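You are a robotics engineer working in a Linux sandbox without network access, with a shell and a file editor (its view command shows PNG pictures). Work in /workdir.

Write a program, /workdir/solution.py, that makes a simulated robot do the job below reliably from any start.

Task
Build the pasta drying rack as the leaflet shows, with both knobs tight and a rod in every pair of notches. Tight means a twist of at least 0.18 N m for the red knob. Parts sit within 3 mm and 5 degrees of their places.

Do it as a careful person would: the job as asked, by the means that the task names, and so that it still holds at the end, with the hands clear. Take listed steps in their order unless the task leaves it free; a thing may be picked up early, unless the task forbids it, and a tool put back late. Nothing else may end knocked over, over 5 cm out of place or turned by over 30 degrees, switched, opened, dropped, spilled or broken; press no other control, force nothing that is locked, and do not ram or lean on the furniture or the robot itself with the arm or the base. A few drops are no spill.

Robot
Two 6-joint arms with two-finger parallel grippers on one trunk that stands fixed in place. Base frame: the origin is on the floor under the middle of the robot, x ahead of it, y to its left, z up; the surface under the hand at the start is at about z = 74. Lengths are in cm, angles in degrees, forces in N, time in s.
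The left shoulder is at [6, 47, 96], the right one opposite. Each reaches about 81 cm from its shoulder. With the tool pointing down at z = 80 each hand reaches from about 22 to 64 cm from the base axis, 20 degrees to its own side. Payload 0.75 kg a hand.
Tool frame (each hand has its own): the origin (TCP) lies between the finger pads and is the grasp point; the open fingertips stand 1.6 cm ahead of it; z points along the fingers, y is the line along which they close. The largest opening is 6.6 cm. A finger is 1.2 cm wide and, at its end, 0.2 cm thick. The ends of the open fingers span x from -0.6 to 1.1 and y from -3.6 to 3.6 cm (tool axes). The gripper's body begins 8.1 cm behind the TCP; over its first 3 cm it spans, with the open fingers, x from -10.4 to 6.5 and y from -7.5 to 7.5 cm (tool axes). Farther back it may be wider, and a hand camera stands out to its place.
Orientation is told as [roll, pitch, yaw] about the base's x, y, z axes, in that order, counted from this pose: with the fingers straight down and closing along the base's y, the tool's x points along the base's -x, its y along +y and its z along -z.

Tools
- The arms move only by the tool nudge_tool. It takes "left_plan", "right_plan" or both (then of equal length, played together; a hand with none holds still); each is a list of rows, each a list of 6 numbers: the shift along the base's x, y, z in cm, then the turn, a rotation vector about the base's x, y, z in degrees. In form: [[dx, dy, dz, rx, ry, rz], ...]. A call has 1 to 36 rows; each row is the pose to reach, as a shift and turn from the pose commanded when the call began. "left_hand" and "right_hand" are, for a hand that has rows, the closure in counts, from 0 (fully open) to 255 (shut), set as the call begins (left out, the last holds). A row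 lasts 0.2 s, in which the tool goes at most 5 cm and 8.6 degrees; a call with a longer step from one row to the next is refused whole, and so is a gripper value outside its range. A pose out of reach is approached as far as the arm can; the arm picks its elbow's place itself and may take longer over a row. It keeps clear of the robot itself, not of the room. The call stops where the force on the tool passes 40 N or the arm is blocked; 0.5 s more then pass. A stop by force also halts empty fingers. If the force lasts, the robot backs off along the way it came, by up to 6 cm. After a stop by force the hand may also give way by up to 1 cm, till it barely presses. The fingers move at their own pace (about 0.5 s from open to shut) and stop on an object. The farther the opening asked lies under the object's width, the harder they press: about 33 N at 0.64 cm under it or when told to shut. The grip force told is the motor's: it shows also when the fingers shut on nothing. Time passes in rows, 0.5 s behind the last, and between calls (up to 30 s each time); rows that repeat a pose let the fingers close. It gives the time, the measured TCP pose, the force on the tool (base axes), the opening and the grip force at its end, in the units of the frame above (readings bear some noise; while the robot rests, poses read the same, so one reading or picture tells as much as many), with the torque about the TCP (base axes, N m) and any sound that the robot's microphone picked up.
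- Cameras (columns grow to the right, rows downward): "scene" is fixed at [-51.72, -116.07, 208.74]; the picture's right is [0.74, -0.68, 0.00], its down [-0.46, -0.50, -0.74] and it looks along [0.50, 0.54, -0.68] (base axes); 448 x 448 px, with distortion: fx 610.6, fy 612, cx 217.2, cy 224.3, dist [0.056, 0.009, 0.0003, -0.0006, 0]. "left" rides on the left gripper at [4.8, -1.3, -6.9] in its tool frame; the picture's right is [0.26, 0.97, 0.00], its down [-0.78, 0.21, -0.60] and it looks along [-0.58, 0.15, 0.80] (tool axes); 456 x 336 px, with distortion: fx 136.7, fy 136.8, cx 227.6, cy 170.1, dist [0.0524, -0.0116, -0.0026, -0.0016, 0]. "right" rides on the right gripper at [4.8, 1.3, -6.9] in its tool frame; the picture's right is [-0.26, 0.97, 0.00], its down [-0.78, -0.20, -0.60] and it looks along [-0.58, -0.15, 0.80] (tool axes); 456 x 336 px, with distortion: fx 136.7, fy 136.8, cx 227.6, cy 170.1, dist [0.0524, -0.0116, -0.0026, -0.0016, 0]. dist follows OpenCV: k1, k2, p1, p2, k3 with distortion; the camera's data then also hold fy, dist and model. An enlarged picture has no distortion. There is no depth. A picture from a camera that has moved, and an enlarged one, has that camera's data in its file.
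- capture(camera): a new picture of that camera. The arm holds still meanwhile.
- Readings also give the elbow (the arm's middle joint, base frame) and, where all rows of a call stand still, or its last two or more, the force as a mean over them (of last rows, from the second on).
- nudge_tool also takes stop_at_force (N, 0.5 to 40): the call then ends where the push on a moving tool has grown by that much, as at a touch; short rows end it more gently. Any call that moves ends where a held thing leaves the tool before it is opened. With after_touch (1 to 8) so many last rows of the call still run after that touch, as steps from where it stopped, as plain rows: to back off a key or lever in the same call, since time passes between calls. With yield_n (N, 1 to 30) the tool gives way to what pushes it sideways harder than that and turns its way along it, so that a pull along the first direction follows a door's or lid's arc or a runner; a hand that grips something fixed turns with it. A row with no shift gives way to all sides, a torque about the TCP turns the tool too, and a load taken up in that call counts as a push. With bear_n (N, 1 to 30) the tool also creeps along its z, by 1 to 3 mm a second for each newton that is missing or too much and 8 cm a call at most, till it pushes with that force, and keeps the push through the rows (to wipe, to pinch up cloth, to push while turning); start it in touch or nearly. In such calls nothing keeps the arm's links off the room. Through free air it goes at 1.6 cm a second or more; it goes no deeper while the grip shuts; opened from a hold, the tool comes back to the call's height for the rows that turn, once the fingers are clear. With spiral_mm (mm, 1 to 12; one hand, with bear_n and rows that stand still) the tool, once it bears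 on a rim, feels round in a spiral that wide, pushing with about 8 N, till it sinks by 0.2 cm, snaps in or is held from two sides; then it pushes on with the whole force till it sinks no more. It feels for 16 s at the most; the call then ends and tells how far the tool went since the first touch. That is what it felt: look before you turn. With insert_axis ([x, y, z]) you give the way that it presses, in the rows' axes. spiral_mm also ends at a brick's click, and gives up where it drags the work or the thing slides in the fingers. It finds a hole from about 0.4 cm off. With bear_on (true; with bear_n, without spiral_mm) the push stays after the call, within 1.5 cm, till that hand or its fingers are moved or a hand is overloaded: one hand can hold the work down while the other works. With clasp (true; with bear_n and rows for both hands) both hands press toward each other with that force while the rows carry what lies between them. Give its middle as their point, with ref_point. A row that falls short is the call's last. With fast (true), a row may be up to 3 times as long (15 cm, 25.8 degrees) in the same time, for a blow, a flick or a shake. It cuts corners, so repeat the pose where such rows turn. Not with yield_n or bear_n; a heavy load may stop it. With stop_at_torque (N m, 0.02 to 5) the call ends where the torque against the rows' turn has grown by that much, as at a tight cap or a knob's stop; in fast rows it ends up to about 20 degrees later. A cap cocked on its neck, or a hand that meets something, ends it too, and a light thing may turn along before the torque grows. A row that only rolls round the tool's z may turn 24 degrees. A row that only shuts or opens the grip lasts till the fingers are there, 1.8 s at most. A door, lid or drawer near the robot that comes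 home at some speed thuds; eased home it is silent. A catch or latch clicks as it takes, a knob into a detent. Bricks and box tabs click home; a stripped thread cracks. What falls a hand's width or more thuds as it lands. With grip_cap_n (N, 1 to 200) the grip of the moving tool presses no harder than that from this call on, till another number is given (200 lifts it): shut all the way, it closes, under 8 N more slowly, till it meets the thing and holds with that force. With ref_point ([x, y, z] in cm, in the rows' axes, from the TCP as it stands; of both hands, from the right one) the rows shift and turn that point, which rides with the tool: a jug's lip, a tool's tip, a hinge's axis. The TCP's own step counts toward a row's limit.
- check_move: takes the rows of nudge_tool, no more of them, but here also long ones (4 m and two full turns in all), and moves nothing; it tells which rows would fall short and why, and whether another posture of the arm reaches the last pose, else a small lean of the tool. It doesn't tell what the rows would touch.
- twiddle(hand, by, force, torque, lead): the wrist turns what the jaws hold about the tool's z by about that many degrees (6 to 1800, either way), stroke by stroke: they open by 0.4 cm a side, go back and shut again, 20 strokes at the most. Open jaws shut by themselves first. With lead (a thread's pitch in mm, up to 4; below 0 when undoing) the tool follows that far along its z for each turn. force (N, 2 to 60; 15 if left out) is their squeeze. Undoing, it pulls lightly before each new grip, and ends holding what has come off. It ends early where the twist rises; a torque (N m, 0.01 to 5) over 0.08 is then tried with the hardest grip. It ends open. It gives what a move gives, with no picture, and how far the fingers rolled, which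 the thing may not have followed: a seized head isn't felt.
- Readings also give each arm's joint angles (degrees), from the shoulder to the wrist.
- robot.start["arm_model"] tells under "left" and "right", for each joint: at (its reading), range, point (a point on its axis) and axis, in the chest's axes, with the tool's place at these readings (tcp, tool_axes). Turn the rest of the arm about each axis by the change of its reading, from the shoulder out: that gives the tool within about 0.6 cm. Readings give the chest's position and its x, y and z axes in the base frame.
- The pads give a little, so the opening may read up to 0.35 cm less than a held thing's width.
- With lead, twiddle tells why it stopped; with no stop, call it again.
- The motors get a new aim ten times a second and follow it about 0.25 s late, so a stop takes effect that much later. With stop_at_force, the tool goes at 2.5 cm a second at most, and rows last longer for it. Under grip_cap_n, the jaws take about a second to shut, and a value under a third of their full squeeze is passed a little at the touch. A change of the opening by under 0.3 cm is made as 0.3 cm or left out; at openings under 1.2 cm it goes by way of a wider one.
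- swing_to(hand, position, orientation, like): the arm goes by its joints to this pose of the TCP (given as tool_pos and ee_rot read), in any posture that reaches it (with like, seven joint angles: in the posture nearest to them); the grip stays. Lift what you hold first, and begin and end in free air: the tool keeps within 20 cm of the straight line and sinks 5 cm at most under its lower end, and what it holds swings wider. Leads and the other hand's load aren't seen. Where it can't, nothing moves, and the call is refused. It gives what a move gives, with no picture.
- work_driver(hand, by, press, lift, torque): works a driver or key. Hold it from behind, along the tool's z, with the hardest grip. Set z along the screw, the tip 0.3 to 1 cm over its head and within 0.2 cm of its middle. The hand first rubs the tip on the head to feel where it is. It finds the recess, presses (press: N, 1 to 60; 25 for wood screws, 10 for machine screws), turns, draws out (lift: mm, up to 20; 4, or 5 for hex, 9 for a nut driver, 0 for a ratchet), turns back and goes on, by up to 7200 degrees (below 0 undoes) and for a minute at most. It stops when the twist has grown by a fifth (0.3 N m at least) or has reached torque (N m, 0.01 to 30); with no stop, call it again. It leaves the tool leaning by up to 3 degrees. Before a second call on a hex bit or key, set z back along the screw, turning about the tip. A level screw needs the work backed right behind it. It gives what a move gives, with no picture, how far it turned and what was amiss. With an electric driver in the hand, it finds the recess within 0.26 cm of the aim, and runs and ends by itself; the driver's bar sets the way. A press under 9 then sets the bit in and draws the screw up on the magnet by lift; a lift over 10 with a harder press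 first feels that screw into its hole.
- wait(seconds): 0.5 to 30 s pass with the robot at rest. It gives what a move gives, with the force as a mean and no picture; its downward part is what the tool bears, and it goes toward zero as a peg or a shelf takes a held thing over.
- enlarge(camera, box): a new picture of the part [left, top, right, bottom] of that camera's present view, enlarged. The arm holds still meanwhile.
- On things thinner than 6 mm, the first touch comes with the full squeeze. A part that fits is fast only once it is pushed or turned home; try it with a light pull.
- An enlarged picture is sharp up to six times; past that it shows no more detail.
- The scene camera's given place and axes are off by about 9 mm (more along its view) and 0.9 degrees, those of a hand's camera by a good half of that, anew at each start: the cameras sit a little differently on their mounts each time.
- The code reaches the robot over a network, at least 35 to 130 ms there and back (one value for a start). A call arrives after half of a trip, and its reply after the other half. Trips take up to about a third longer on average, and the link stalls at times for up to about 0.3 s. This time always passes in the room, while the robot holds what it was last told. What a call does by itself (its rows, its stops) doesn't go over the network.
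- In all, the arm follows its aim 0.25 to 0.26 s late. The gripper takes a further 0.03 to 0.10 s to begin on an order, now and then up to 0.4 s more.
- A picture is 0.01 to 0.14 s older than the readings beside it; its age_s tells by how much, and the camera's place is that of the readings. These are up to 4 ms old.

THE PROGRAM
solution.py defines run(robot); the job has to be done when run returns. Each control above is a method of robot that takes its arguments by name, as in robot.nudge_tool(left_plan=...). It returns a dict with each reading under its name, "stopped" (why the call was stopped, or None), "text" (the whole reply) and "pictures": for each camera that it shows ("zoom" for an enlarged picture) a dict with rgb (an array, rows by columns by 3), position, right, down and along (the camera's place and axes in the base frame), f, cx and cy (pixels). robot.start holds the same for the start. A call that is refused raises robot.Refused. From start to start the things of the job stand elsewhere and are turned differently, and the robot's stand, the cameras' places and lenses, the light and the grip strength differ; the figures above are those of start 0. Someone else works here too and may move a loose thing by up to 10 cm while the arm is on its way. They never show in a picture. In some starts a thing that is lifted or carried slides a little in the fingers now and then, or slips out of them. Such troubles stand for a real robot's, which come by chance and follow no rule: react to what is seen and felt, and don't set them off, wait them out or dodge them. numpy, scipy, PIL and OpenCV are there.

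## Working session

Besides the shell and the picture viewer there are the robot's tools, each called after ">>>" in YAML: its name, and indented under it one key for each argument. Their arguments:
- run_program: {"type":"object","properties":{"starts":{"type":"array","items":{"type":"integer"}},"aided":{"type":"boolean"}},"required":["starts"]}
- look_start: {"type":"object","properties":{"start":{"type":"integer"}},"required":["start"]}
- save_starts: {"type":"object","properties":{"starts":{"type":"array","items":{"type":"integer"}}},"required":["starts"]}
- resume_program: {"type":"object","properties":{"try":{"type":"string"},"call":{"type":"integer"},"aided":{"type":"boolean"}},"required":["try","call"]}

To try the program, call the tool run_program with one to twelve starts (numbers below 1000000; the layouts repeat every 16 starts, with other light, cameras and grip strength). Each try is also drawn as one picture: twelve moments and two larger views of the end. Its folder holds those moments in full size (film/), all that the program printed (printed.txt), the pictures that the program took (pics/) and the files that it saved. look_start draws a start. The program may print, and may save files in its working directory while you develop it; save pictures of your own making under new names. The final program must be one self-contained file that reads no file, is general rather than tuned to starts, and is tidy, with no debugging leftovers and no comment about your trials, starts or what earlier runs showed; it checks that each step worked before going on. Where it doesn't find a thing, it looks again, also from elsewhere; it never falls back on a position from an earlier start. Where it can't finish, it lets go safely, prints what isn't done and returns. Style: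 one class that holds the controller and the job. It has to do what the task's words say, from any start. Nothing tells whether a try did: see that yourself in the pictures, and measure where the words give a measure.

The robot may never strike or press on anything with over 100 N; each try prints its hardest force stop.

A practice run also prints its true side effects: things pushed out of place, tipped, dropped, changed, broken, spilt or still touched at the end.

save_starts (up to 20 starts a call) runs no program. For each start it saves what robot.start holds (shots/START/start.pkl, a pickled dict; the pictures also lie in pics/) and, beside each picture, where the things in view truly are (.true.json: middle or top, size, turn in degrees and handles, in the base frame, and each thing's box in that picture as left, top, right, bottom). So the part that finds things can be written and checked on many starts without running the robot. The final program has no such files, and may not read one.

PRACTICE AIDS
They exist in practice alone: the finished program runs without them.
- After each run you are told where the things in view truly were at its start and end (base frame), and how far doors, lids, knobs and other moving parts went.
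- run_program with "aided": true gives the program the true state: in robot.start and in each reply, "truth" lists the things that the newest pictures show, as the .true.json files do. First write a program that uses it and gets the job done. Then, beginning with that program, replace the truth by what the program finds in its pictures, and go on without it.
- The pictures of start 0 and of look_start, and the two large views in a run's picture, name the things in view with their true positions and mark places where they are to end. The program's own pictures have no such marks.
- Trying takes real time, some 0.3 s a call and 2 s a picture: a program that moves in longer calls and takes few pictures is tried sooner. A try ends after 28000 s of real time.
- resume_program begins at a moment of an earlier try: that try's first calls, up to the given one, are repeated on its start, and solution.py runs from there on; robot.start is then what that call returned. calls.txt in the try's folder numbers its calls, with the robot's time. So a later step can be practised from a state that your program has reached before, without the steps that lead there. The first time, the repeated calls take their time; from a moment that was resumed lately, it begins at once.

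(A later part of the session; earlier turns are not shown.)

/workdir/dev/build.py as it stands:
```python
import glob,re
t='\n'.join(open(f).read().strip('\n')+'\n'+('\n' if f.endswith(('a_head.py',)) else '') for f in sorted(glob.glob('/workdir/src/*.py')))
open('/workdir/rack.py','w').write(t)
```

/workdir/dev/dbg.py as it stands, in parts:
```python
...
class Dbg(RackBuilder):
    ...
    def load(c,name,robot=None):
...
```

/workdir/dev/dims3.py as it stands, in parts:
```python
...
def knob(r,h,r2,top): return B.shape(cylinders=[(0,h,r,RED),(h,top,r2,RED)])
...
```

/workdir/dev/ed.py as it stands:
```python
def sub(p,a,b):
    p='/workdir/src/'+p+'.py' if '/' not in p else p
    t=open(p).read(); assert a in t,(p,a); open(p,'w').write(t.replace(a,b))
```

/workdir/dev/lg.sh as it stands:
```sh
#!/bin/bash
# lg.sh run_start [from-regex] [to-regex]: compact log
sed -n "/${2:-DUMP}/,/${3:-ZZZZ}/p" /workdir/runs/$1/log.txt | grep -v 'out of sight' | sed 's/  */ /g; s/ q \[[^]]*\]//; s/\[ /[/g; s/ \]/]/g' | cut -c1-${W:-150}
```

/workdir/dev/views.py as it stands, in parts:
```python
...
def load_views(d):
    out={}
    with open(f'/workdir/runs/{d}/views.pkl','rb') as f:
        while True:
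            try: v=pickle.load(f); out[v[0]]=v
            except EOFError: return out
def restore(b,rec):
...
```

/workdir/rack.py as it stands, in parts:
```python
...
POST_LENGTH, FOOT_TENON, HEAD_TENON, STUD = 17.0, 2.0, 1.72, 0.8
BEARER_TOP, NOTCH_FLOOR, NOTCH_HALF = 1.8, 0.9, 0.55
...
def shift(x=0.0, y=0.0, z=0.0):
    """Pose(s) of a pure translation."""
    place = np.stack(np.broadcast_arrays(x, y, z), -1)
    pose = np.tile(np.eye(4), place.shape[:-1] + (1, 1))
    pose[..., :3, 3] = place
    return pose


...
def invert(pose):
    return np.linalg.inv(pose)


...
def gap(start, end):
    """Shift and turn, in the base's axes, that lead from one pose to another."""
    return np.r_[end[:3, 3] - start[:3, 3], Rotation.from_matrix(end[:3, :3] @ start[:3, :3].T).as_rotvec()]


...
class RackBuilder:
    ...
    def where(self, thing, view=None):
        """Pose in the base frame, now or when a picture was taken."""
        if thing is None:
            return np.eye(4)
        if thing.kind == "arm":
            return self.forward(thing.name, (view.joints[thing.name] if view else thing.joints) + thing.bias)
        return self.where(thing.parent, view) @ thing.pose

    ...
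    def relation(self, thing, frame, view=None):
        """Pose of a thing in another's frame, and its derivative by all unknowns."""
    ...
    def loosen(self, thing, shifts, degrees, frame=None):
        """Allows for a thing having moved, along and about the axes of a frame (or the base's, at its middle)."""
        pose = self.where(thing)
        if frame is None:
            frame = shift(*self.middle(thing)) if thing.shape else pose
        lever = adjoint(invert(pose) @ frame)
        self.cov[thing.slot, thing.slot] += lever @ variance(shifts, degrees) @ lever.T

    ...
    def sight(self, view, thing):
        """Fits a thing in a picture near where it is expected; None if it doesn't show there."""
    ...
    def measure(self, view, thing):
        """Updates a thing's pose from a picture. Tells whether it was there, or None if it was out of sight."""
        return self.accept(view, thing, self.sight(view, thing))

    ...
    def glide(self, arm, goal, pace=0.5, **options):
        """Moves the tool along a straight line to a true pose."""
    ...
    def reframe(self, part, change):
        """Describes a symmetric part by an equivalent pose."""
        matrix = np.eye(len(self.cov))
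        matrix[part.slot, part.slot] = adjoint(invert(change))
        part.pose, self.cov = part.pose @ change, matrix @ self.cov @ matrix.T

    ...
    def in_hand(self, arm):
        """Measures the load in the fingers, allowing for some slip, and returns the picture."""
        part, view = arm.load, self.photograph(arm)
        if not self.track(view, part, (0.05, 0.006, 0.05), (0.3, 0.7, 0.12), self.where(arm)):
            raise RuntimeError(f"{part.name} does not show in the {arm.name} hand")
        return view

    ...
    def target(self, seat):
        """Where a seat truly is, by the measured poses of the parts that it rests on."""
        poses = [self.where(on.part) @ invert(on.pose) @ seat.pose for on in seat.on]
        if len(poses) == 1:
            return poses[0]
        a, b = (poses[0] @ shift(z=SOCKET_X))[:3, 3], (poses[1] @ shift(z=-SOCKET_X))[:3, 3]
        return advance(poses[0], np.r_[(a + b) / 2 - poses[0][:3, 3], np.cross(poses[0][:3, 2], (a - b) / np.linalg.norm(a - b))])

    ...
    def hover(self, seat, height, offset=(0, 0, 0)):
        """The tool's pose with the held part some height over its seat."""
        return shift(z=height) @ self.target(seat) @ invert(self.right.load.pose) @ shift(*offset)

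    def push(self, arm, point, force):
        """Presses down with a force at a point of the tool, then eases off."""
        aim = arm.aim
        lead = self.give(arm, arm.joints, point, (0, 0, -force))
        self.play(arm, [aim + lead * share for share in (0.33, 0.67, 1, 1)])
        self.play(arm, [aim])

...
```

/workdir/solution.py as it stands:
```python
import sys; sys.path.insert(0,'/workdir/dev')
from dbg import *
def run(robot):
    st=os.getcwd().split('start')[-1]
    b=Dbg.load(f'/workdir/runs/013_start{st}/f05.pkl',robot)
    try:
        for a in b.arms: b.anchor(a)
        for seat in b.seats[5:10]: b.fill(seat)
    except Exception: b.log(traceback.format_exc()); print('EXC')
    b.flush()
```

View /tmp/m.png

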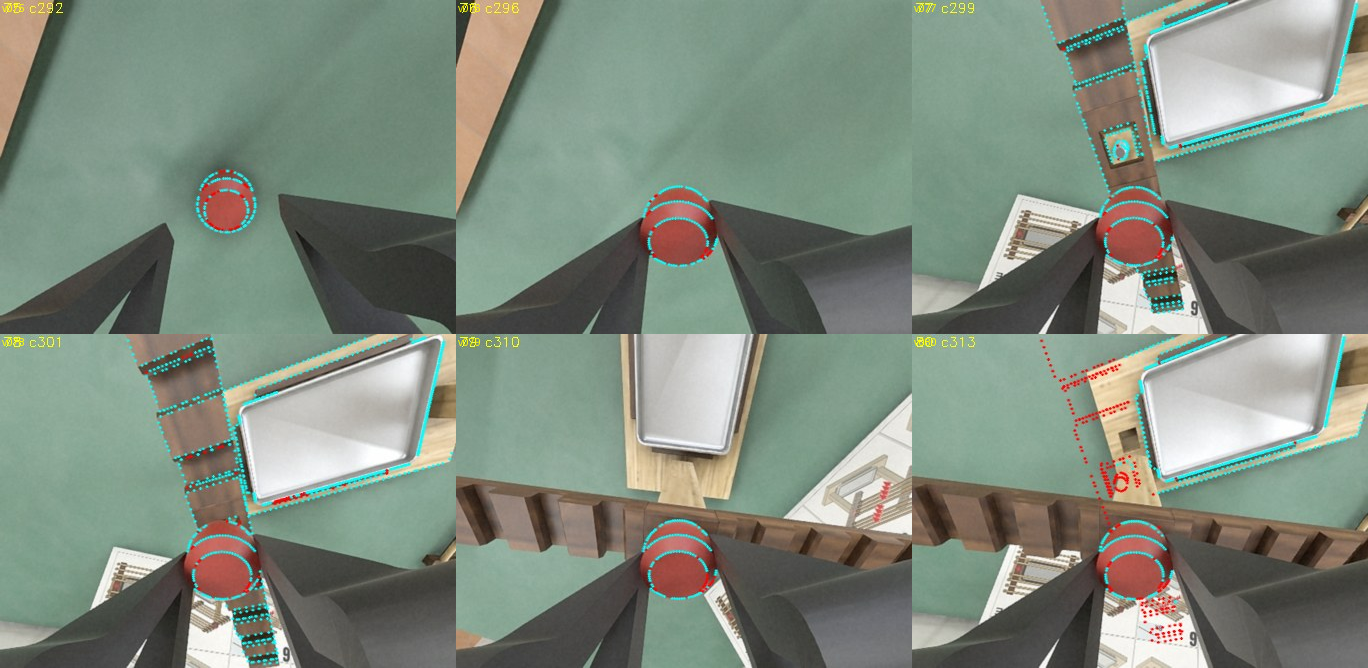

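```bash
cd /workdir; cat dev/views.py; cat src/c_vision.py
```

```text
from dbg import *
def load_views(d):
    out={}
    with open(f'/workdir/runs/{d}/views.pkl','rb') as f:
        while True:
            try: v=pickle.load(f); out[v[0]]=v
            except EOFError: return out
def restore(b,rec):
    id,arm,image,green,focal,centre,joints,cov,states=rec
    by={t.name:t for t in b.things}
    for t,(pose,parent,lost,bias,opening) in zip(b.things,states):
        t.pose=pose; t.parent=by.get(parent); t.lost=lost
        if t.kind=='arm': t.bias=bias; t.opening=opening; t.shape=b.finger_shape(opening); t.joints=joints[t.name]
    for a in b.arms: a.load=next((p for p in b.parts if p.parent is a),None)
    b.cov=cov.astype(float)
    v=SimpleNamespace(arm=by[arm],image=image.astype(np.float32),green=green,focal=focal,centre=centre,joints=joints,size=np.array(image.shape[1::-1]),id=id,canvas=np.clip(255*(image/255)**0.8,0,255).astype(np.uint8))
    return v
def rectify(b,v,frame,xr,zr,ppc=100,step=0.5):
    X,Z=np.meshgrid(np.arange(*xr,1/ppc),np.arange(zr[1],zr[0],-1/ppc))
    P=np.stack([X,0*X,Z],-1)
    px=b.project(v,carry(invert(b.where(v.arm.camera,v))@frame,P)).astype(np.float32)
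    im=cv2.remap(v.canvas,px,None,cv2.INTER_CUBIC)
    for x in np.arange(np.ceil(xr[0]/step)*step,xr[1],step):
        c=int((x-xr[0])*ppc); im[::4,c]=(0,255,255); cv2.putText(im,f'{x:g}',(c+1,10),0,0.33,(255,255,0))
    for z in np.arange(np.ceil(zr[0]/step)*step,zr[1],step):
        r=min(int((zr[1]-z)*ppc),len(im)-1); im[r,::4]=(0,255,255); cv2.putText(im,f'{z:g}',(0,r-1),0,0.33,(255,255,0))
    return im[...,::-1]
    # ------------------------------------------------------------------ fitting models to pictures

    @staticmethod
    def project(view, points):
        return points[..., :2] / np.maximum(points[..., 2:], 0.3) * view.focal + view.centre

    @staticmethod
    def rays(view, pixels):
        return np.c_[(pixels - view.centre) / view.focal, np.ones(len(pixels))]

    @staticmethod
    def likeness(colours, green):
        """How much colours look like each material, given the table's colour in this camera."""
        colours = np.maximum(colours, 0) + 4
        u = np.log(colours[..., 0] / colours[..., 1]) - green[0] - 0.27
        v = np.log(colours[..., 2] / colours[..., 1]) - green[1] - 0.15
        light = np.log(colours.sum(-1) / 3 / green[2])
        redness = u + 0.55 * v
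        red = ramp(redness, 0.38, 0.5)
        grey = ramp(np.abs(u), 0.16, 0.09) * ramp(v, -0.2, -0.12)
        black = grey * ramp(light, -0.3, -0.55)
        pine = ramp(u, -0.04, 0.04) * ramp(v, -0.09, -0.17) * ramp(redness, 0.1, 0.02)
        walnut = ramp(u, 0.02, 0.1) * ramp(redness, -0.02, 0.06) * ramp(light, 0.35, 0.1)
        walnut = np.maximum(walnut, ramp(light, -0.65, -0.9) * ramp(u, -0.2, -0.08)) * (1 - red)
        return np.stack([pine, walnut, red, grey * ramp(light, -0.6, -0.3), black, np.ones_like(u),
                         ramp(u, -0.06, -0.16)], -1)

    @staticmethod
    def cast(things, rays):
        """Depth, material and face normal of what each camera ray meets first."""
        depth, material, normal = np.full(len(rays), 1e3), np.full(len(rays), ANY), np.zeros((len(rays), 3))

        def note(index, distance, hit, stuff, face):
            hit = hit & (distance > 0) & (distance < depth[index])
            depth[index[hit]] = distance[hit]
            material[index[hit]] = np.broadcast_to(stuff, hit.shape)[hit]
            normal[index[hit]] = np.broadcast_to(face, hit.shape + (3,))[hit]

        for shape, pose in things:
            origin, way = -pose[:3, 3] @ pose[:3, :3], rays @ pose[:3, :3] + 1e-9
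            a, b = (shape.low - origin) / way, (shape.high - origin) / way
            index = np.flatnonzero(np.maximum(np.minimum(a, b).max(1), 0) < np.maximum(a, b).min(1))
            way = way[index]
            if not len(index):
                continue
            if len(shape.materials):
                slope = (way @ shape.normals.T).reshape(len(way), -1, 6)
                reach = (shape.offsets - shape.normals @ origin).reshape(-1, 6) / slope
                entries = np.where(slope < 0, reach, -1e9)
                entry = entries.max(2)
                entry[(entry > np.where(slope > 0, reach, 1e9).min(2)) | (entry < 0)] = 1e4
                rows, first = np.arange(len(way)), entry.argmin(1)
                face = shape.normals[6 * first + entries[rows, first].argmax(1)] @ pose[:3, :3].T
                note(index, entry[rows, first], True, shape.materials[first], face)
            for (z0, r0), (z1, r1) in zip(shape.profile, shape.profile[1:]):
                taper = (r1 - r0) / (z1 - z0)
                radius, growth = r0 + taper * (origin[2] - z0), taper * way[:, 2]
                square, along = (way[:, :2] ** 2).sum(1) - growth ** 2, way[:, :2] @ origin[:2] - radius * growth
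                chord = along ** 2 - square * (origin[:2] @ origin[:2] - radius ** 2)
                entry = (-along - np.sqrt(np.maximum(chord, 0))) / square
                z = origin[2] + entry * way[:, 2]
                note(index, entry, (chord > 0) & (z > z0) & (z < z1), shape.material, -taper * pose[:3, 2])
            for (z, radius), side in zip([*shape.profile[:1], *shape.profile[-1:]], (-2, 2)):
                entry = (z - origin[2]) / way[:, 2]
                hit = np.linalg.norm(origin[:2] + entry[:, None] * way[:, :2], axis=1) < radius
                note(index, entry, hit, shape.material, side * pose[:3, 2])
        return depth, material, normal

    @staticmethod
    def outline(shape, pose):
        """Points on a shape's edges and on the contours of its round pieces, with their tangents."""
        eye = -pose[:3, 3] @ pose[:3, :3]
        curves = []
        for z, radius in shape.profile:
            angle = np.arange(0, 2 * np.pi, 0.1 / radius)
            curves.append(np.c_[radius * np.cos(angle), radius * np.sin(angle), np.full(len(angle), z)])
        for (z0, r0), (z1, r1) in zip(shape.profile, shape.profile[1:]):
            z, taper = np.arange(z0 + 0.04, z1, 0.09), (r1 - r0) / (z1 - z0)
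            grazing = (r0 + taper * (eye[2] - z0)) / np.hypot(*eye[:2])
            for side in (-1, 1) if abs(grazing) < 1 else ():
                angle = np.arctan2(eye[1], eye[0]) + side * np.arccos(grazing)
                curves.append(np.c_[np.outer(r0 + taper * (z - z0), (np.cos(angle), np.sin(angle))), z])
        curves = [curve for curve in curves if len(curve) > 2]
        return (np.vstack([shape.points] + curves),
                np.vstack([shape.steps] + [np.gradient(curve, axis=0) for curve in curves]))

    def visible_edges(self, view, shape, pose, others):
        """Evenly spread edge points that should show in the picture, and the materials beside them."""
        points, steps = self.outline(shape, pose)
        seen = carry(pose, points)
        pixels = self.project(view, seen)
        tangent = self.project(view, carry(pose, points + steps)) - pixels
        length = np.linalg.norm(tangent, axis=1)
        keep = np.flatnonzero((seen[:, 2] > 1.5) & (pixels > 3).all(1) & (pixels < view.size - 4).all(1)
                              & (length * seen[:, 2] > 0.015 * view.focal))
        spacing = np.clip(length[keep].sum() / 900, 2.5, 7)
        keep = keep[np.diff(np.cumsum(length[keep]) // spacing, prepend=-1) > 0]
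        pixels, tangent, distance = pixels[keep], tangent[keep] / length[keep, None], seen[keep, 2]
        normal = tangent[:, ::-1] * (-1, 1)
        probes = np.vstack([pixels + side * normal for side in (-0.1, 0.1, -2.0, 2.0)])
        depth, material, face = [a.reshape((4, len(keep)) + a.shape[1:])
                                 for a in self.cast([(shape, pose)] + others, self.rays(view, probes))]

        def bends(i, j):
            return np.abs(face[i] - face[j]).sum(1) > 0.5

        border = material[0] != material[1]
        crease = (bends(0, 1) | (np.abs(depth[0] - depth[1]) > 0.3)) & ~bends(0, 2) & ~bends(1, 3)
        good = ((np.abs(depth[:2].min(0) - distance) < 0.15 + 0.012 * distance) & (border | crease)
                & (material[0] == material[2]) & (material[1] == material[3]))
        if BLACK not in shape.materials:
            good &= (material != BLACK).all(0)
        return SimpleNamespace(index=keep[good], points=points[keep[good]], pixels=pixels[good], normal=normal[good],
                               tangent=tangent[good], sides=material[:2, good], border=border[good],
                               outward=(np.sign(depth[3] - depth[2]) * border * view.focal / distance)[good])

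    def match_edges(self, view, edges, reach):
        """Adds to each edge point its likeliest places along its normal, within `reach` pixels."""
        offsets = np.arange(-reach - 3, reach + 3.01, 0.5)
        line = edges.pixels[:, None] + offsets[:, None] * edges.normal[:, None]
        colours = sum(cv2.remap(view.image, (line + side * edges.tangent[:, None]).astype(np.float32), None,
                                cv2.INTER_LINEAR, borderMode=cv2.BORDER_REPLICATE) for side in (-1.2, 0, 1.2)) / 3
        like, rows = self.likeness(colours, view.green), np.arange(len(line))
        before, after = like[rows, :, edges.sides[0]], like[rows, :, edges.sides[1]]
        before, after = [np.where((side == ANY)[:, None], 1 - 0.85 * other, own)
                         for side, own, other in zip(edges.sides, (before, after), (after, before))]
        agreement = (0.5 * (before[:, :-12] + before[:, 2:-10]) + 0.03) * (0.5 * (after[:, 12:] + after[:, 10:-2]) + 0.03)
        slope = np.linalg.norm(colours[:, 2:] - colours[:, :-2], axis=2)
        left, peak, right = slope[:, 4:-6], slope[:, 5:-5], slope[:, 6:-4]
        strength = np.where(edges.border[:, None], peak ** 2 / (peak ** 2 + 30), 0.5 * peak ** 2 / (peak ** 2 + 120))
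        score = strength * agreement * ((peak >= left) & (peak > right))
        best = rows[:, None], np.argsort(-score, 1)[:, :4]
        fine = np.clip(0.25 * (left - right)[best] / np.minimum((left + right - 2 * peak)[best], -1e-6), -0.5, 0.5)
        edges.found = (edges.pixels * edges.normal).sum(1)[:, None] + offsets[6:-6][best[1]] + fine
        edges.score = score[best]

    def edge_errors(self, view, edges, pose, sigma):
        """Pixel error, weight and derivative by the part's own twist, for each edge point."""
        seen = carry(pose, edges.points)
        misses = edges.found - (self.project(view, seen) * edges.normal).sum(1)[:, None]
        shares = edges.score * np.exp(-0.5 * (misses / sigma) ** 2)
        shares /= shares.sum(1, keepdims=True) + 0.15
        weight = shares.sum(1)
        slope = np.c_[edges.normal, -(edges.normal * seen[:, :2]).sum(1) / seen[:, 2]]
        slope = slope * view.focal / seen[:, 2:] @ pose[:3, :3]
        return (shares * misses).sum(1) / (weight + 1e-9), weight, np.c_[slope, np.cross(edges.points, slope)]

    def fit(self, view, shape, guess, spread, others):
        """Fits a shape whose pose in the camera is `guess` with covariance `spread`; None if out of sight."""
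        pose, stiffness, reach = guess, np.linalg.inv(spread), None
        while True:
            edges = self.visible_edges(view, shape, pose, others)
            if edges.border.sum() < 10:
                return None
            if reach is None:
                self.match_edges(view, edges, 3)
                slope = self.edge_errors(view, edges, pose, 1)[2]
                reach = int(np.clip(2.5 * np.sqrt(np.percentile((slope @ spread * slope).sum(1), 80)), 5, 40))
            self.match_edges(view, edges, reach)
            for sigma in np.geomspace(max(0.6 * reach, 1), max(0.2 * reach, 0.7), 6):
                error, weight, slope = self.edge_errors(view, edges, pose, sigma)
                pull = slope.T * weight / (2 * sigma) ** 2
                back = stiffness @ to_twist(invert(pose) @ guess)
                pose = pose @ to_pose(np.linalg.solve(pull @ slope + stiffness, pull @ error + back))
            if reach <= 3:
                break
            reach = max(3, int(reach / 2.2))
        error, weight, slope = self.edge_errors(view, edges, pose, 0.8)
        pull = slope.T * weight / 1.2 ** 2
        swell = edges.outward * weight / 1.2 ** 2  # the whole outline may look a hair thicker or thinner
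        pull -= np.outer(slope.T @ swell, swell) / (swell @ edges.outward + (0.012 + 0.0007 * guess[2, 3]) ** -2)
        rim = slope[edges.border]
        weakest = eigvalsh(rim.T * weight[edges.border] @ rim + stiffness, rim.T @ rim + 2 * stiffness)[0]
        return SimpleNamespace(pose=pose, information=pull @ slope, gradient=pull @ error, edges=edges, weight=weight,
                               count=len(rim), quality=float(weight[edges.border].mean()), weakest=weakest)
```

```bash
cd /workdir/dev; cat > t5.py <<'E'
from views import *
for run,ids in (('024_start15',(64,79)),('023_start15',(64,81,84,87,90))):
    V=load_views(run); b=Dbg.load('/workdir/runs/013_start15/f05.pkl'); b.log=lambda *a:None
    for i in ids:
        v=restore(b,V[i]); arm=b.right; knob=arm.load
        if knob is None: print(i,'none'); continue
        b.measure(v,knob)
        seat=min(b.seats[5:7],key=lambda s:np.linalg.norm(gap(b.target(s),b.where(knob))[:3])); bearer=seat.on[0].part
        g=gap(b.target(seat),b.where(knob)); out=[]
        for h in (0,1):
            known,pose=b.cov.copy(),bearer.pose
            bearer.pose=pose@shift(*(b.where(bearer)[:3,:3].T@(g[:3]-(0,0,0.55))*h))
            b.loosen(bearer,(0.1,0.1,0.15),1)
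            f=b.sight(v,bearer); b.cov,bearer.pose=known,pose
            out.append((round(f.quality,2),round(f.weakest,2),f.count,(invert(f.pose)@b.relation(knob,arm.camera)[0])[:3,3].round(2)))
        print(run,i,g[:3],out)
E
python3 t5.py
```

```text
024_start15 64 [ 0.04 -0.15  1.34] [(0.66, np.float64(0.1), 90, array([-0.01, -0.19,  2.96])), (0.84, np.float64(0.54), 88, array([0.  , 0.05, 2.31]))]
024_start15 79 [-0.26  0.37  1.36] [(0.7, np.float64(0.28), 88, array([ 0.02, -0.3 ,  3.16])), (0.82, np.float64(0.56), 93, array([-0.01,  0.02,  2.31]))]
023_start15 64 [ 0.05 -0.    1.2 ] [(0.69, np.float64(0.18), 90, array([-0.  , -0.22,  2.95])), (0.85, np.float64(0.54), 84, array([0.01, 0.02, 2.31]))]
023_start15 81 [-0.22 -0.06  1.73] [(0.83, np.float64(0.54), 90, array([ 0.18, -0.06,  3.56])), (0.65, np.float64(0.11), 87, array([0.25, 0.31, 2.46]))]
023_start15 84 [-0.25  0.13  2.08] [(0.84, np.float64(0.6), 71, array([ 0.15, -0.14,  3.88])), (0.42, np.float64(0.08), 73, array([0.12, 0.02, 2.7 ]))]
023_start15 87 [-0.11  0.1   1.43] [(0.82, np.float64(0.51), 71, array([-0.07, -0.14,  3.25])), (0.79, np.float64(0.39), 65, array([-0.02, -0.14,  3.04]))]
023_start15 90 [-0.07 -0.14  1.27] [(0.87, np.float64(0.63), 132, array([0.12, 0.05, 3.1 ])), (0.86, np.float64(0.62), 125, array([0.14, 0.05, 2.81]))]
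```

```bash
cd /workdir/dev; cat > /tmp/e.py <<'E'
from ed import sub
sub('k_job','''        view, known = self.in_hand(arm), self.cov.copy()
        self.loosen(bearer, (0.15, 0.15, 0.5), 1)
        fit = self.sight(view, bearer)
        self.cov = known
        if not fit or fit.quality < 0.42:
            raise RuntimeError(f"{bearer.name} does not show under {knob.name}")
        if (invert(fit.pose) @ self.relation(knob, arm.camera)[0])[2, 3] > BEARER_TOP + STUD + 0.1:
            self.reframe(knob, invert(rolled))
            return False
        self.glide(arm, self.hover(seat, STUD - 0.35), 0.3, free=False)
        return True
''','''        view, known, lying, fits = self.in_hand(arm), self.cov.copy(), bearer.pose, []
        lift = self.where(bearer)[:3, :3].T @ gap(self.hover(seat, CAUGHT), self.where(arm))[:3]
        self.loosen(bearer, (0.1, 0.1, 0.15), 1)
        for bearer.pose in (lying @ shift(*lift), lying):
            fits += filter(None, [self.sight(view, bearer)])
        self.cov, fit = known, max(fits, key=lambda each: each.quality + each.weakest, default=None)
        if fit and (invert(fit.pose) @ self.relation(knob, arm.camera)[0])[2, 3] > BEARER_TOP + STUD + 0.1:
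            self.reframe(knob, invert(rolled))
            return False
        self.glide(arm, self.hover(seat, CAUGHT - 0.15), 0.3, free=False)
        self.push(arm, (0, 0, 0), 4)
        return True
''')
sub('a_head','''ROD_RADIUS = 0.5
''','''ROD_RADIUS, CAUGHT = 0.5, 0.55  # CAUGHT: a knob's height over its bearer once the thread has taken
''')
sub('k_job','height = STUD - 0.3 if','height = CAUGHT if')
E
PYTHONPATH=. python3 /tmp/e.py; python3 build.py; python3 mock.py 013_start15; cd ..; sed -i "s#/workdir/runs/013_start{st}/f05.pkl#/workdir/runs/024_start15/f06.pkl#; s/seats\[5:10\]/seats[6:10]/" solution.py
```

```text
013_start15 ok cpu 13s sim 516s calls 481 pics 148 grasps 26 lays 2 slides 1
```

>>> resume_program:
  try: "024_start15"
  call: 288

```text
start 15: the program ran to its end; ended at 670 s after 207 calls; force stops 0; side effects: none; picture: runs/025_start15/film.png
truly, at the start (base frame, cm): rack base middle [47.7, -10.3, 75.5], turned -49.0 degrees; flour tray middle [46.6, -49.5, 74.9], turned -147.0 degrees; square upright middle [38.4, -29.8, 75.3], turned -86.0 degrees; notched bearer middle [25.7, -4.0, 74.9], turned -87.0 degrees; square upright middle [39.1, -36.0, 75.3], turned -87.0 degrees; notched bearer middle [30.8, -11.0, 74.9], turned -90.0 degrees; drying rod middle [45.3, 46.9, 74.7], turned 148.0 degrees; drying rod middle [41.2, 29.3, 75.6], turned 8.0 degrees; drying rod middle [41.7, 26.1, 75.6], turned 8.0 degrees; drying rod middle [42.1, 23.0, 75.6], turned 8.0 degrees; drying rod middle [42.6, 19.8, 75.6], turned 8.0 degrees; drying rod middle [43.1, 16.6, 75.6], turned 8.0 degrees; drying rod middle [43.5, 13.5, 75.6], turned 8.0 degrees; drying rod middle [44.0, 10.3, 75.6], turned 8.0 degrees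; red knob middle [28.0, -43.9, 75.1], turned 127.0 degrees; red knob middle [29.4, -51.7, 75.1], turned 135.0 degrees
truly, at the end (base frame, cm): rack base middle [42.3, -15.6, 75.5], turned -62.0 degrees; flour tray middle [42.3, -15.7, 77.5], turned 118.0 degrees; square upright middle [37.2, -5.3, 85.5], turned -62.0 degrees; notched bearer middle [47.9, -25.6, 94.5], turned -154.0 degrees; square upright middle [47.8, -25.7, 85.4], turned -62.0 degrees; notched bearer middle [37.4, -5.1, 94.5], turned -153.0 degrees; drying rod middle [45.3, 46.9, 74.7], turned 148.0 degrees; drying rod middle [41.2, 29.1, 75.6], turned 9.0 degrees; drying rod middle [53.0, -10.1, 94.8], turned -63.0 degrees; drying rod middle [50.5, -11.4, 94.8], turned -63.0 degrees; drying rod middle [48.2, -12.9, 94.9], turned -63.0 degrees; drying rod middle [43.1, 16.4, 75.6], turned 9.0 degrees; drying rod middle [43.6, 13.3, 75.6], turned 9.0 degrees; drying rod middle [44.1, 10.1, 75.6], turned 9.0 degrees; red knob middle [48.0, -25.6, 96.5], turned -177.0 degrees; red knob middle [37.4, -5.1, 96.5], turned -169.0 degrees
EXC
```

```bash
cd /workdir; W=150 dev/lg.sh 025_start15 FILL | grep -E 'THREAD|regrip|rolled (False|True -1[45])|FILLED' | head -24| cut -c1-100; W=150 dev/lg.sh 025_start15 'FILL rod' | grep -v '^.\{5,14\} v [0-9]* \(base\|tray\|upright\)' | sed 's/ F \[[^]]*\]//' | cut -c1-120 | head -70;  tail -22 runs/025_start15/log.txt | cut -c1-170
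```

```text
[312 413s] THREAD True [0.11 -0.19 0.57 -0.25 -0.25 -0.18]
[319 423s] regrip 0.53
[322 431s] rolled True -159 twist -0.01 o 3.98 z 97.85
[324 432s] regrip 0.48
[330 443s] regrip 0.38
[335 453s] regrip 0.28
[340 462s] regrip 0.2
[348 480s] regrip 0.09
[354 495s] regrip 0.01
[356 500s] rolled False -72 twist 0.01 o 2.88 z 97.62
[362 506s] regrip -0.03
[363 507s] rolled True -157 twist 0.11 o 2.88 z 97.22
[364 508s] rolled True -154 twist 0.19 o 2.88 z 97.23
[365 509s] rolled True -151 twist 0.14 o 2.86 z 97.25
[366 510s] rolled True -149 twist 0.19 o 2.86 z 97.25
[367 511s] rolled True -146 twist 0.26 o 2.86 z 97.25
[368 512s] rolled True -143 twist 0.27 o 2.86 z 97.28
[369 513s] rolled True -141 twist 0.31 o 2.86 z 97.27
[372 516s] FILLED knob 1 [-0.15 -0.02 -0.04 0.38 0.3 -21.58]
[414 568s] FILLED rod 7 [0.11 0.15 0.1 -0.41 -0.22 -0.97]
[455 618s] FILLED rod 8 [0.04 0.07 0.08 -0.45 -0.24 -0.83]
 s.log('FILL',seat.kind); super().fill(seat); s.log('FILLED',seat.part.name,tw(gap(s.target(seat),s.
[372 516s] FILL rod
[373 522s] drive right 26 6.0s at [33.11 -50.36 104.04] miss [-0.11 0.06 -0.04 0.12 0.33 -0.16] o 3.95
[373 522s] GRASP left rod 7 19
[374 524s] drive left 18 2.3s at [34.96 25.23 82.52] miss [-0.07 -0.16 -0.38 0.09 -0.29 -0.19] o 2.6
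[374 524s] settled True [-0.06 -0.16 -0.38 0.09 -0.29 -0.19]
[375 524s] v 89 rod 7 OK q=0.86/0.50 n=246 d [0.02 -0.26 0.1 0.2 -0.05 -0.05]
[376 525s] drive left 3 1.5s at [34.8 25.37 78.33] miss [0.15 -0.13 0.34 -0.09 -0.13 0.14] o 2.6
[376 525s] settled True [0.16 -0.13 0.34 -0.09 -0.13 0.14]
[377 525s] v 90 rod 7 OK q=0.86/0.50 n=248 d [0.05 -0.04 0.04 0.09 -0.15 0.]
[378 526s] drive left 2 1.2s at [34.91 25.17 76.18] miss [0.06 0.11 0.05 -0.01 -0.14 0.02] o 2.6
[378 526s] settled True [0.07 0.11 0.05 -0.01 -0.14 0.02]
[379 528s] gripped 0.87
[380 529s] drive left 5 1.4s at [35.12 25.04 82.09] miss [-0.21 0.12 0.1 -0.13 0.22 -0.25] o 0.87
[381 529s] v 91 rod 7 OK q=0.86/0.50 n=150 d [-0.14 -0.03 0.03 0.29 -0.71 -0.08]
[382 533s] drive left 20 3.4s at [40.44 1.97 101.69] miss [0.03 0.18 -0.06 -0.45 0.34 0.3] o 0.87
[383 533s] v 92 rod 7 OK q=0.83/0.50 n=98 d [-0. 0. -0. -0.02 -0.02 -0.01]
[383 533s] GRASP right rod 7 43
[386 539s] drive right 32 6.6s at [46.66 -11.85 105.61] miss [0.09 0.09 0.11 0.19 -0.34 0.28] o 2.55
[386 539s] settled True [0.09 0.1 0.12 0.19 -0.34 0.28]
[387 539s] v 93 rod 7 OK q=0.87/0.50 n=248 d [-0.05 0.15 0.1 -0.95 0.33 -0.33]
[388 541s] drive right 3 1.5s at [48.75 -9.18 105.76] miss [0.1 0.01 0.22 0.12 0.05 0.08] o 2.55
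[388 541s] settled True [0.1 0.02 0.22 0.12 0.05 0.08]
[389 541s] v 94 rod 7 OK q=0.87/0.50 n=241 d [-0.11 0.09 -0.12 -0.28 -0.08 -0.06]
[390 542s] drive right 2 1.3s at [50.48 -7.47 106.1] miss [-0.16 0.2 -0.15 0.09 0.14 0.03] o 2.55
[390 542s] settled True [-0.16 0.2 -0.15 0.09 0.14 0.03]
[391 544s] gripped 0.67
[393 546s] drive left 4 1.5s at [40.98 5.17 106.47] miss [-0.04 0.04 0.04 0.15 -0.26 -0.41] o 2.86
[394 549s] drive left 24 2.6s at [32.8 42.32 103.85] miss [0.2 -0.02 0.15 0.58 0.04 0.79] o 2.86
[395 549s] v 95 rod 7 OK q=0.86/0.50 n=126 d [-0.01 0.15 -0.02 -0.01 -0.51 0.19]
[398 554s] drive right 25 5.0s at [56.02 -16.95 99.31] miss [-0.14 -0.03 -0.11 -0.13 0.45 0.18] o 0.67
[399 555s] drive right 1 1.1s at [55.54 -17.19 98.12] miss [-0.1 -0.04 0.15 0.15 -0.18 0.15] o 0.67
[400 555s] v 96 rod 7 OK q=0.86/0.50 n=124 d [-0.01 0.01 0. 0.02 0.05 0.06]
[400 555s] v 96 bearer 2 OK q=0.87/0.52 n=56 d [0.06 -0.04 0.06 0.05 0.05 -0.86]
[401 556s] drive right 1 1.4s at [55.83 -17. 97.3] miss [-0.01 -0.15 -0.3 -0.2 0.09 -0.03] o 0.67
[402 557s] drive right 1 0.8s at [55.67 -17.18 97.18] miss [0.13 0.07 0.07 0.08 -0.43 0.11] o 0.67
[402 557s] settled False [0.13 0.03 -0.19 0.24 -0.45 0.15]
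[403 557s] v 97 rod 7 OK q=0.87/0.50 n=125 d [0. 0. 0. 0.01 0.07 0.02]
[403 557s] v 97 bearer 2 OK q=0.87/0.52 n=59 d [0.04 -0.04 0.04 0.01 -0.23 0.05]
[404 559s] drive right 1 1.5s at [55.74 -17.06 96.51] miss [0. -0.09 0.01 0.05 0.33 -0.42] o 0.67
[405 560s] drive right 1 0.8s at [55.68 -17.23 96.44] miss [0.04 0.09 0.03 0.04 -0.19 0.44] o 0.67
[406 560s] drive right 1 0.9s at [55.8 -17.13 96.52] miss [-0.09 -0.02 -0.04 0.02 0.29 -0.09] o 0.67
[407 561s] drive right 1 0.8s at [55.68 -17.05 96.46] miss [0.03 -0.09 0.02 -0.18 0.01 -0.28] o 0.67
[407 561s] settled True [0.08 -0.09 0.06 -0.15 0.12 -0.19]
[408 562s] drive right 1 1.0s at [55.82 -17.06 95.51] miss [-0.08 -0.09 -0.04 -0.23 0.09 0.37] o 0.67
[409 563s] drive right 1 1.1s at [55.93 -16.98 95.41] miss [-0.19 -0.17 -0.34 -0.52 0.51 0.37] o 0.67
[411 566s] pushed 1 [55.96 -16.97 95.33] [4.6, 2.8, 6.8]
[411 566s] LOWERED True [0.26 0.21 0.18 0.57 -0.61 -0.37]
[413 568s] drive right 4 1.5s at [53.16 -18.69 99.97] miss [-0.12 0.08 0.17 0.23 -0.38 0.16] o 1.76
[414 568s] v 98 rod 7 OK q=0.83/0.50 n=196 d [-0.04 -0.25 0.11 0.9 0.24 0.07]
[414 568s] FILLED rod 7 [0.11 0.15 0.1 -0.41 -0.22 -0.97]
[414 568s] DUMP f08.pkl call 414
[414 568s] FILL rod
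[415 573s] drive right 24 4.7s at [32.99 -50.3 104.19] miss [0.01 0. -0.19 0.28 0.7 0.27] o 1.76
[415 573s] GRASP left rod 8 19
[416 575s] drive left 20 2.3s at [35.42 21.75 82.37] miss [-0.08 0.17 -0.34 0.3 0.2 0.05] o 2.55
[416 575s] settled True [-0.08 0.18 -0.34 0.3 0.2 0.05]
[417 575s] v 99 rod 8 OK q=0.86/0.50 n=243 d [0.07 -0.01 0.15 0.14 -0.14 -0.01]
[418 577s] drive left 3 1.4s at [35.01 22.22 78.13] miss [0.45 -0.29 0.42 -0.21 -0.48 -0.07] o 2.55
[419 578s] drive left 1 0.8s at [35.33 22.02 78.15] miss [0.06 -0.04 -0.02 -0.26 -0.33 -0.08] o 2.55
[419 578s] settled True [0.11 -0.08 0.4 0.25 0.3 -0.09]
[420 578s] v 100 rod 8 OK q=0.85/0.50 n=249 d [0.1 -0.06 0. 0.34 -0.18 -0.01]
[421 579s] drive left 2 1.3s at [35.57 21.78 76.13] miss [-0.14 0.17 0.02 0.12 0.33 -0.36] o 2.55
[421 579s] settled True [-0.15 0.17 0.02 0.12 0.33 -0.36]
[422 580s] gripped 0.87
[423 581s] drive left 5 1.4s at [35.61 21.77 82.25] miss [-0.04 -0.03 -0.12 -0.14 0.14 0.33] o 0.87
[424 581s] v 101 rod 8 OK q=0.85/0.50 n=149 d [-0.07 -0. 0. 0.11 -0.49 -0.12]
[425 585s] drive left 18 3.5s at [34.18 2.77 105.2] miss [0.04 -0.18 -0.16 -0.39 0. -0.07] o 0.87
[426 585s] v 102 rod 8 OK q=0.81/0.50 n=95 d [-0.01 -0.01 -0.01 0.03 0.11 0.07]
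[426 585s] GRASP right rod 8 43
[429 591s] drive right 37 6.5s at [38.98 -12.05 106.13] miss [-0.17 0.18 0.63 0.44 -0.39 0.52] o 2.55
[494 670s]  drive right 5 1.5s  at [ 47.9  -20.98 100.35] miss [ 0.06  0.16  0.08 -0.08  0.21  0.25] q [ 0.06  0.31 -0.65  0.22  0.55 -0.32] F [7.0, 3.3, -0.2] o 1.76
[495 670s]   v 118 rod 5 OK q=0.73/0.50 n=214 d [ 0.01 -0.55 -0.32  0.95 -0.41  0.3 ]
[495 670s] Traceback (most recent call last):
  File "solution.py", line 8, in run
    for seat in b.seats[6:10]: b.fill(seat)
                               ~~~~~~^^^^^^
  File "/workdir/dev/dbg.py", line 54, in fill
    s.log('FILL',seat.kind); super().fill(seat); s.log('FILLED',seat.part.name,tw(gap(s.target(seat),s.where(seat.part)))); s.dump(f'f{sum(x.part is not None for x in s.s
                             ~~~~~~~~~~~~^^^^^^
  File "/workdir/rack.py", line 1681, in fill
    self.fit_part(seat)
    ~~~~~~~~~~~~~^^^^^^
  File "/workdir/rack.py", line 1618, in fit_part
    self.check(self.photograph(arm), seat)
    ~~~~~~~~~~^^^^^^^^^^^^^^^^^^^^^^^^^^^^
  File "/workdir/rack.py", line 1627, in check
    self.unseat(seat)
    ~~~~~~~~~~~^^^^^^
  File "/workdir/rack.py", line 1633, in unseat
    raise RuntimeError(f"{part.name} is not in its seat")
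RuntimeError: rod 5 is not in its seat
```

View /workdir/runs/025_start15/film.png

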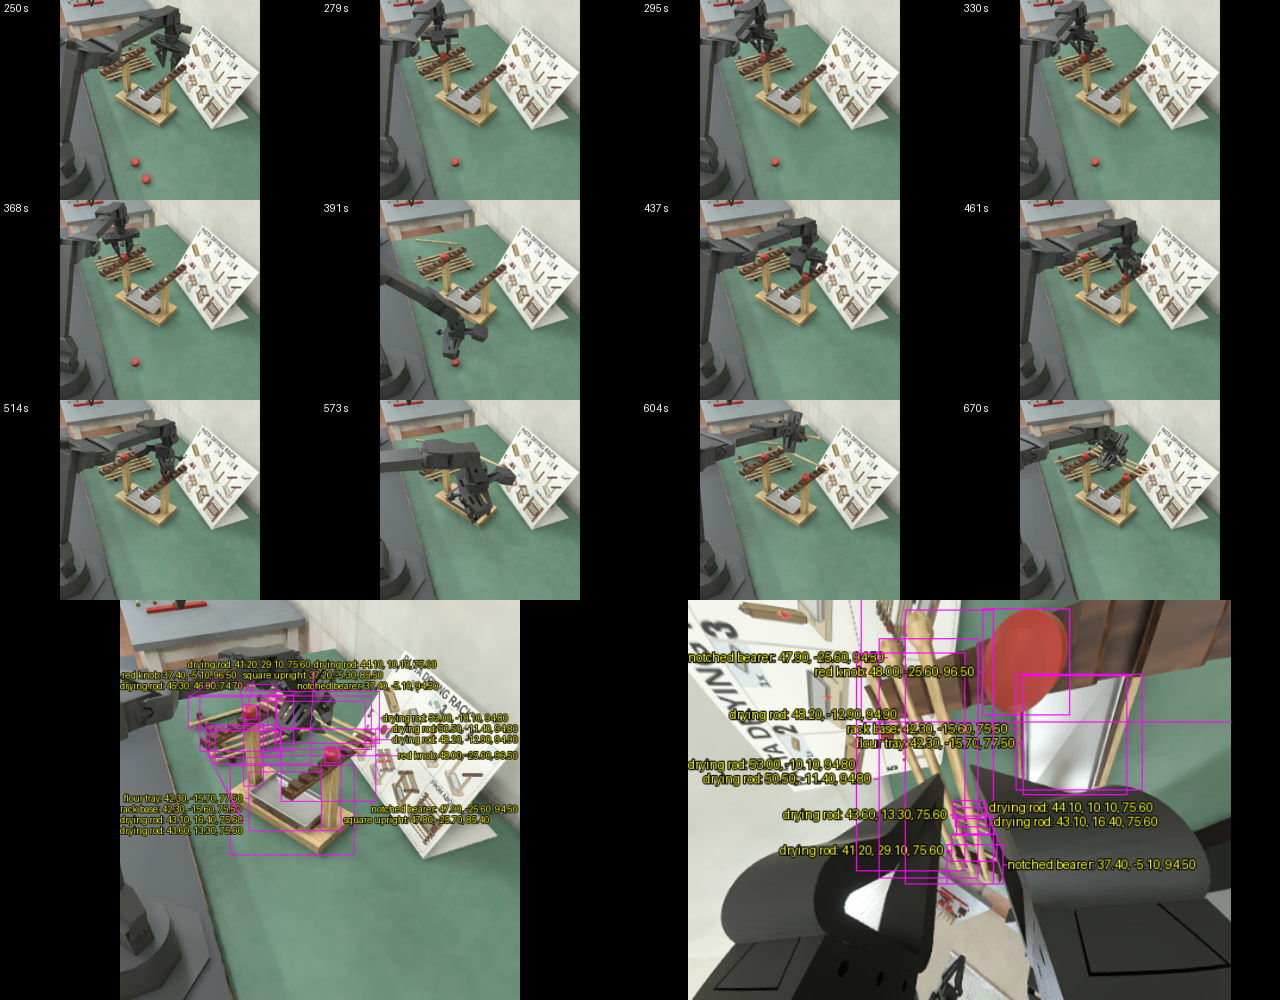

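```bash
cd /workdir; for s in 8 9 12 15; do echo == $s; grep -E 'SETBACK|REPLY|PLAYFAIL|FILLED|SLID|LAY' runs/013_start$s/log.txt | sed 's/  */ /g' | cut -c1-230 | head -32; done; grep -h 'bearer' runs/025_start15/log.txt | tail -3
```

```text
== 8
[29 38s] LAY right tray 1 [ 41.5 -71.5 74. ]
[44 54s] LAY right upright 1 [ 38.5 -58. 75.3]
[60 72s] LAY right upright 2 [ 32.5 -59.5 75.3]
[67 80s] SLIDE [ 52. -48. 74. 0. 0. 86.33]
[103 114s] SLID [ 0.07 1.89 0.01 -0. 0. 1.09]
[125 136s] FILLED tray 1 [ 0. 0.2 -0.22 0.13 -0.24 0.49]
[133 148s] REPLY nudge_tool ['stopped in row 4 (right hand): the held thing left the tool; the commanded pose is now the measured one']
[133 148s] SETBACK upright 1 slipped out of the right hand ['build', 'fill', 'fetch', 'pick', 'raise_by', 'glide', 'drive', 'play', 'drop']
[163 186s] REPLY nudge_tool ['stopped in row 4 (right hand): the held thing left the tool; the commanded pose is now the measured one']
[163 186s] SETBACK upright 1 slipped out of the right hand ['build', 'fill', 'fetch', 'pick', 'raise_by', 'glide', 'drive', 'play', 'drop']
[207 238s] FILLED upright 1 [ 0.03 -0.05 -0.01 -0.34 -0.17 -0.11]
[216 250s] REPLY nudge_tool ["right hand out of reach, approached as far as the arm can: row 9 (row 9: the arm can't take that pose from this posture; short by 2.0 cm and 7.0 degrees)"]
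[231 265s] FILLED upright 2 [-0.02 -0.02 -0. 0.08 -0.08 0.01]
[232 269s] REPLY nudge_tool ["right hand out of reach, approached as far as the arm can: row 12 (row 12: the arm can't take that pose from this posture; short by 1.4 cm and 5.0 degrees)"]
[253 291s] FILLED bearer 2 [ 0.07 0.03 0.07 -0.07 -0.24 -0.01]
[277 318s] FILLED bearer 1 [ 0.02 0.02 0.1 -0.29 -0.28 0.15]
[286 330s] LAY right knob 2 [ 34. -19. 74.]
[317 358s] SETBACK base 1 is not where it was ['build', 'fill', 'fit_part', 'mislay']
[337 381s] REPLY nudge_tool ['heard: thud']
[342 387s] SETBACK base 1 is not where it was ['build', 'fill', 'fit_part', 'mislay']
[363 410s] LAY right knob 2 [ 35.5 -73. 74. ]
[380 428s] LAY right knob 2 [ 35.5 -73. 74. ]
[396 440s] LAY right knob 2 [ 35.5 -73. 74. ]
[411 453s] LAY right knob 2 [ 35.5 -73. 74. ]
[418 459s] SETBACK knob 2 could not be brought into the right hand ['build', 'fill', 'fetch']
[449 493s] LAY right knob 2 [ 35.5 -73. 74. ]
[464 504s] LAY right knob 2 [ 35.5 -73. 74. ]
[479 516s] LAY right knob 2 [ 35.5 -73. 74. ]
[494 528s] SETBACK knob 2 could not be brought into the right hand ['build', 'fill', 'fetch']
== 9
[30 42s] LAY right upright 1 [ 34. -64. 75.3]
[45 60s] LAY right upright 2 [ 37. -56.5 75.3]
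[52 68s] SLIDE [ 42. -28. 74. 0. 0. 87.02]
[80 99s] SLID [-0.33 2.61 0. -0. 0. 2.81]
[120 145s] FILLED tray 1 [ 0.1 -0.02 -0.17 -0.36 -0.82 0.14]
[140 171s] FILLED upright 1 [ 0.13 0.04 0. -0.12 -0.32 -0.07]
[150 192s] REPLY nudge_tool ["right hand out of reach, approached as far as the arm can: row 11 (row 11: the arm can't take that pose from this posture; short by 2.1 cm and 7.0 degrees)"]
[162 205s] FILLED upright 2 [ 0.1 0.05 0. -0.08 -0.3 -0.01]
[163 209s] REPLY nudge_tool ["right hand out of reach, approached as far as the arm can: row 15 (row 15: the arm can't take that pose from this posture; short by 1.0 cm and 5.0 degrees)"]
[183 233s] FILLED bearer 1 [-0.02 -0.08 -0.01 0.05 0.25 -0.04]
[188 240s] REPLY nudge_tool ["right hand out of reach, approached as far as the arm can: row 3 (row 3: the arm would meet the robot's body; short by 0.6 cm and 0.0 degrees)"]
[189 240s] REPLY nudge_tool ["right hand out of reach, approached as far as the arm can: row 1 (row 1: the arm would meet the robot's body; short by 1.0 cm and 0.0 degrees)"]
[205 261s] FILLED bearer 2 [ 0.07 -0.01 0.02 -0.27 -0.06 0.16]
[215 272s] SETBACK knob 1 does not show in the right hand ['build', 'fill', 'fetch', 'pick', 'in_hand']
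[232 293s] SETBACK base 1 is not where it was ['build', 'fill', 'fit_part', 'mislay']
[257 325s] SETBACK base 1 is not where it was ['build', 'fill', 'fit_part', 'mislay']
[296 391s] REPLY twiddle ['heard: thud', 'fingers rolled: 110.0', 'strokes: 2', 'stopped: the grip shut on nothing']
[299 394s] SETBACK knob 1 is not in its seat ['build', 'fill', 'fit_part', 'check']
[352 472s] SETBACK base 1 is not where it was ['build', 'fill', 'fit_part', 'mislay']
[375 504s] REPLY nudge_tool ['heard: thud, thud, thud']
[377 505s] SETBACK knob 2 does not show in the right hand ['build', 'fill', 'fit_part', 'look_at_seat', 'in_hand']
== 12
[29 41s] LAY right upright 1 [ 37. -59.5 75.3]
[44 57s] LAY right upright 2 [ 38.5 -52. 75.3]
[51 65s] SLIDE [ 38. -26. 74. 0. 0. 65.21]
[82 99s] SLID [-0.18 0.68 0. -0. -0. 2.69]
[103 120s] FILLED tray 1 [ 0.1 0.07 -0.12 -0.21 0.18 0.08]
[126 146s] FILLED upright 2 [ 0.03 0.06 -0. -0.18 -0.11 0.02]
[127 148s] REPLY nudge_tool ["right hand out of reach, approached as far as the arm can: row 8 (row 8: the arm can't take that pose from this posture; short by 1.6 cm and 4.0 degrees)"]
[139 164s] SETBACK base 1 is not where it was ['build', 'fill', 'fit_part', 'mislay']
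[186 222s] FILLED upright 1 [0.04 0.03 0.07 0.06 0.08 0. ]
[235 279s] FILLED bearer 1 [-0.02 -0.04 0.15 0.01 0.03 -0.15]
[241 286s] REPLY nudge_tool ["right hand out of reach, approached as far as the arm can: row 1 (row 1: the arm would meet the robot's body; short by 0.9 cm and 0.0 degrees)"]
[242 286s] REPLY nudge_tool ["right hand out of reach, approached as far as the arm can: row 1 (row 1: the arm would meet the robot's body; short by 2.2 cm and 1.0 degrees)"]
[245 290s] SETBACK bearer 2 could not be gripped ['build', 'fill', 'fetch', 'pick', 'close_on', 'mislay']
[268 325s] REPLY nudge_tool ["right hand out of reach, approached as far as the arm can: row 26 (row 26: the arm would meet the robot's body; short by 0.6 cm and 1.0 degrees)"]
[274 330s] REPLY nudge_tool ["right hand out of reach, approached as far as the arm can: row 2 (row 2: the arm would meet the robot's body; short by 0.4 cm and 0.0 degrees)"]
[275 330s] REPLY nudge_tool ["right hand out of reach, approached as far as the arm can: row 1 (row 1: the arm would meet the robot's body; short by 1.7 cm and 1.0 degrees)"]
[295 353s] SETBACK bearer 2 is not in its seat ['build', 'fill', 'fit_part', 'check']
[323 382s] FILLED bearer 2 [-0. 0.02 0. -0.11 0.15 -0.22]
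[349 431s] REPLY twiddle ['fingers rolled: 61.0', 'strokes: 2', 'stopped: the grip shut on nothing']
[351 433s] REPLY nudge_tool ['heard: thud']
[352 433s] SETBACK knob 1 is not in its seat ['build', 'fill', 'fit_part', 'check']
[383 476s] SETBACK knob 2 does not show in the right hand ['build', 'fill', 'fetch', 'pick', 'in_hand']
[399 499s] SETBACK base 1 is not where it was ['build', 'fill', 'fit_part', 'mislay']
== 15
[30 40s] LAY right upright 2 [ 43. -74.5 75.3]
[45 64s] LAY right bearer 1 [ 38.5 -68.5 74. ]
[52 74s] SLIDE [ 42. -16. 74. 0. 0. 118.36]
[69 93s] SLID [ 0.27 0.21 0. -0. 0. 0.08]
[89 116s] FILLED tray 1 [ 0.04 -0.03 -0.18 1.03 0.38 0.22]
[117 149s] FILLED upright 2 [ 0.21 0.15 0.02 0.38 -0.76 0.06]
[140 176s] FILLED upright 1 [ 0.08 0.03 0.05 0.08 -0.23 -0.01]
[141 179s] REPLY nudge_tool ["right hand out of reach, approached as far as the arm can: row 9 (row 9: the arm can't take that pose from this posture; short by 1.2 cm and 2.0 degrees)"]
[176 220s] FILLED bearer 1 [ 0.02 -0.06 0.07 -0.44 0.7 -0.26]
[202 250s] FILLED bearer 2 [ 0.05 -0.02 -0.08 0.15 -0.39 0.05]
[261 311s] SETBACK knob 2 does not go in ['build', 'fill', 'fit_part']
[315 368s] SETBACK knob 2 does not go in ['build', 'fill', 'fit_part']
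[345 400s] SETBACK knob 2 does not show in the right hand ['build', 'fill', 'fit_part', 'look_at_seat', 'in_hand']
[349 408s] SETBACK knob 2 does not show in the right hand ['build', 'fill', 'fit_part', 'look_at_seat', 'in_hand']
[353 417s] SETBACK knob 2 does not show in the right hand ['build', 'fill', 'fit_part', 'look_at_seat', 'in_hand']
[357 425s] SETBACK knob 2 does not show in the right hand ['build', 'fill', 'fit_part', 'look_at_seat', 'in_hand']
[445 608s]   v 107 bearer 2 OK q=0.87/0.57 n=61 d [ 0.03  0.01  0.03 -0.04 -0.09  0.06]
[482 656s]   v 116 bearer 2 OK q=0.85/0.56 n=61 d [-0.02 -0.01  0.02 -0.   -0.    0.21]
[484 658s]   v 117 bearer 2 OK q=0.85/0.58 n=74 d [-0.01  0.03 -0.01 -0.04  0.06  0.08]
```

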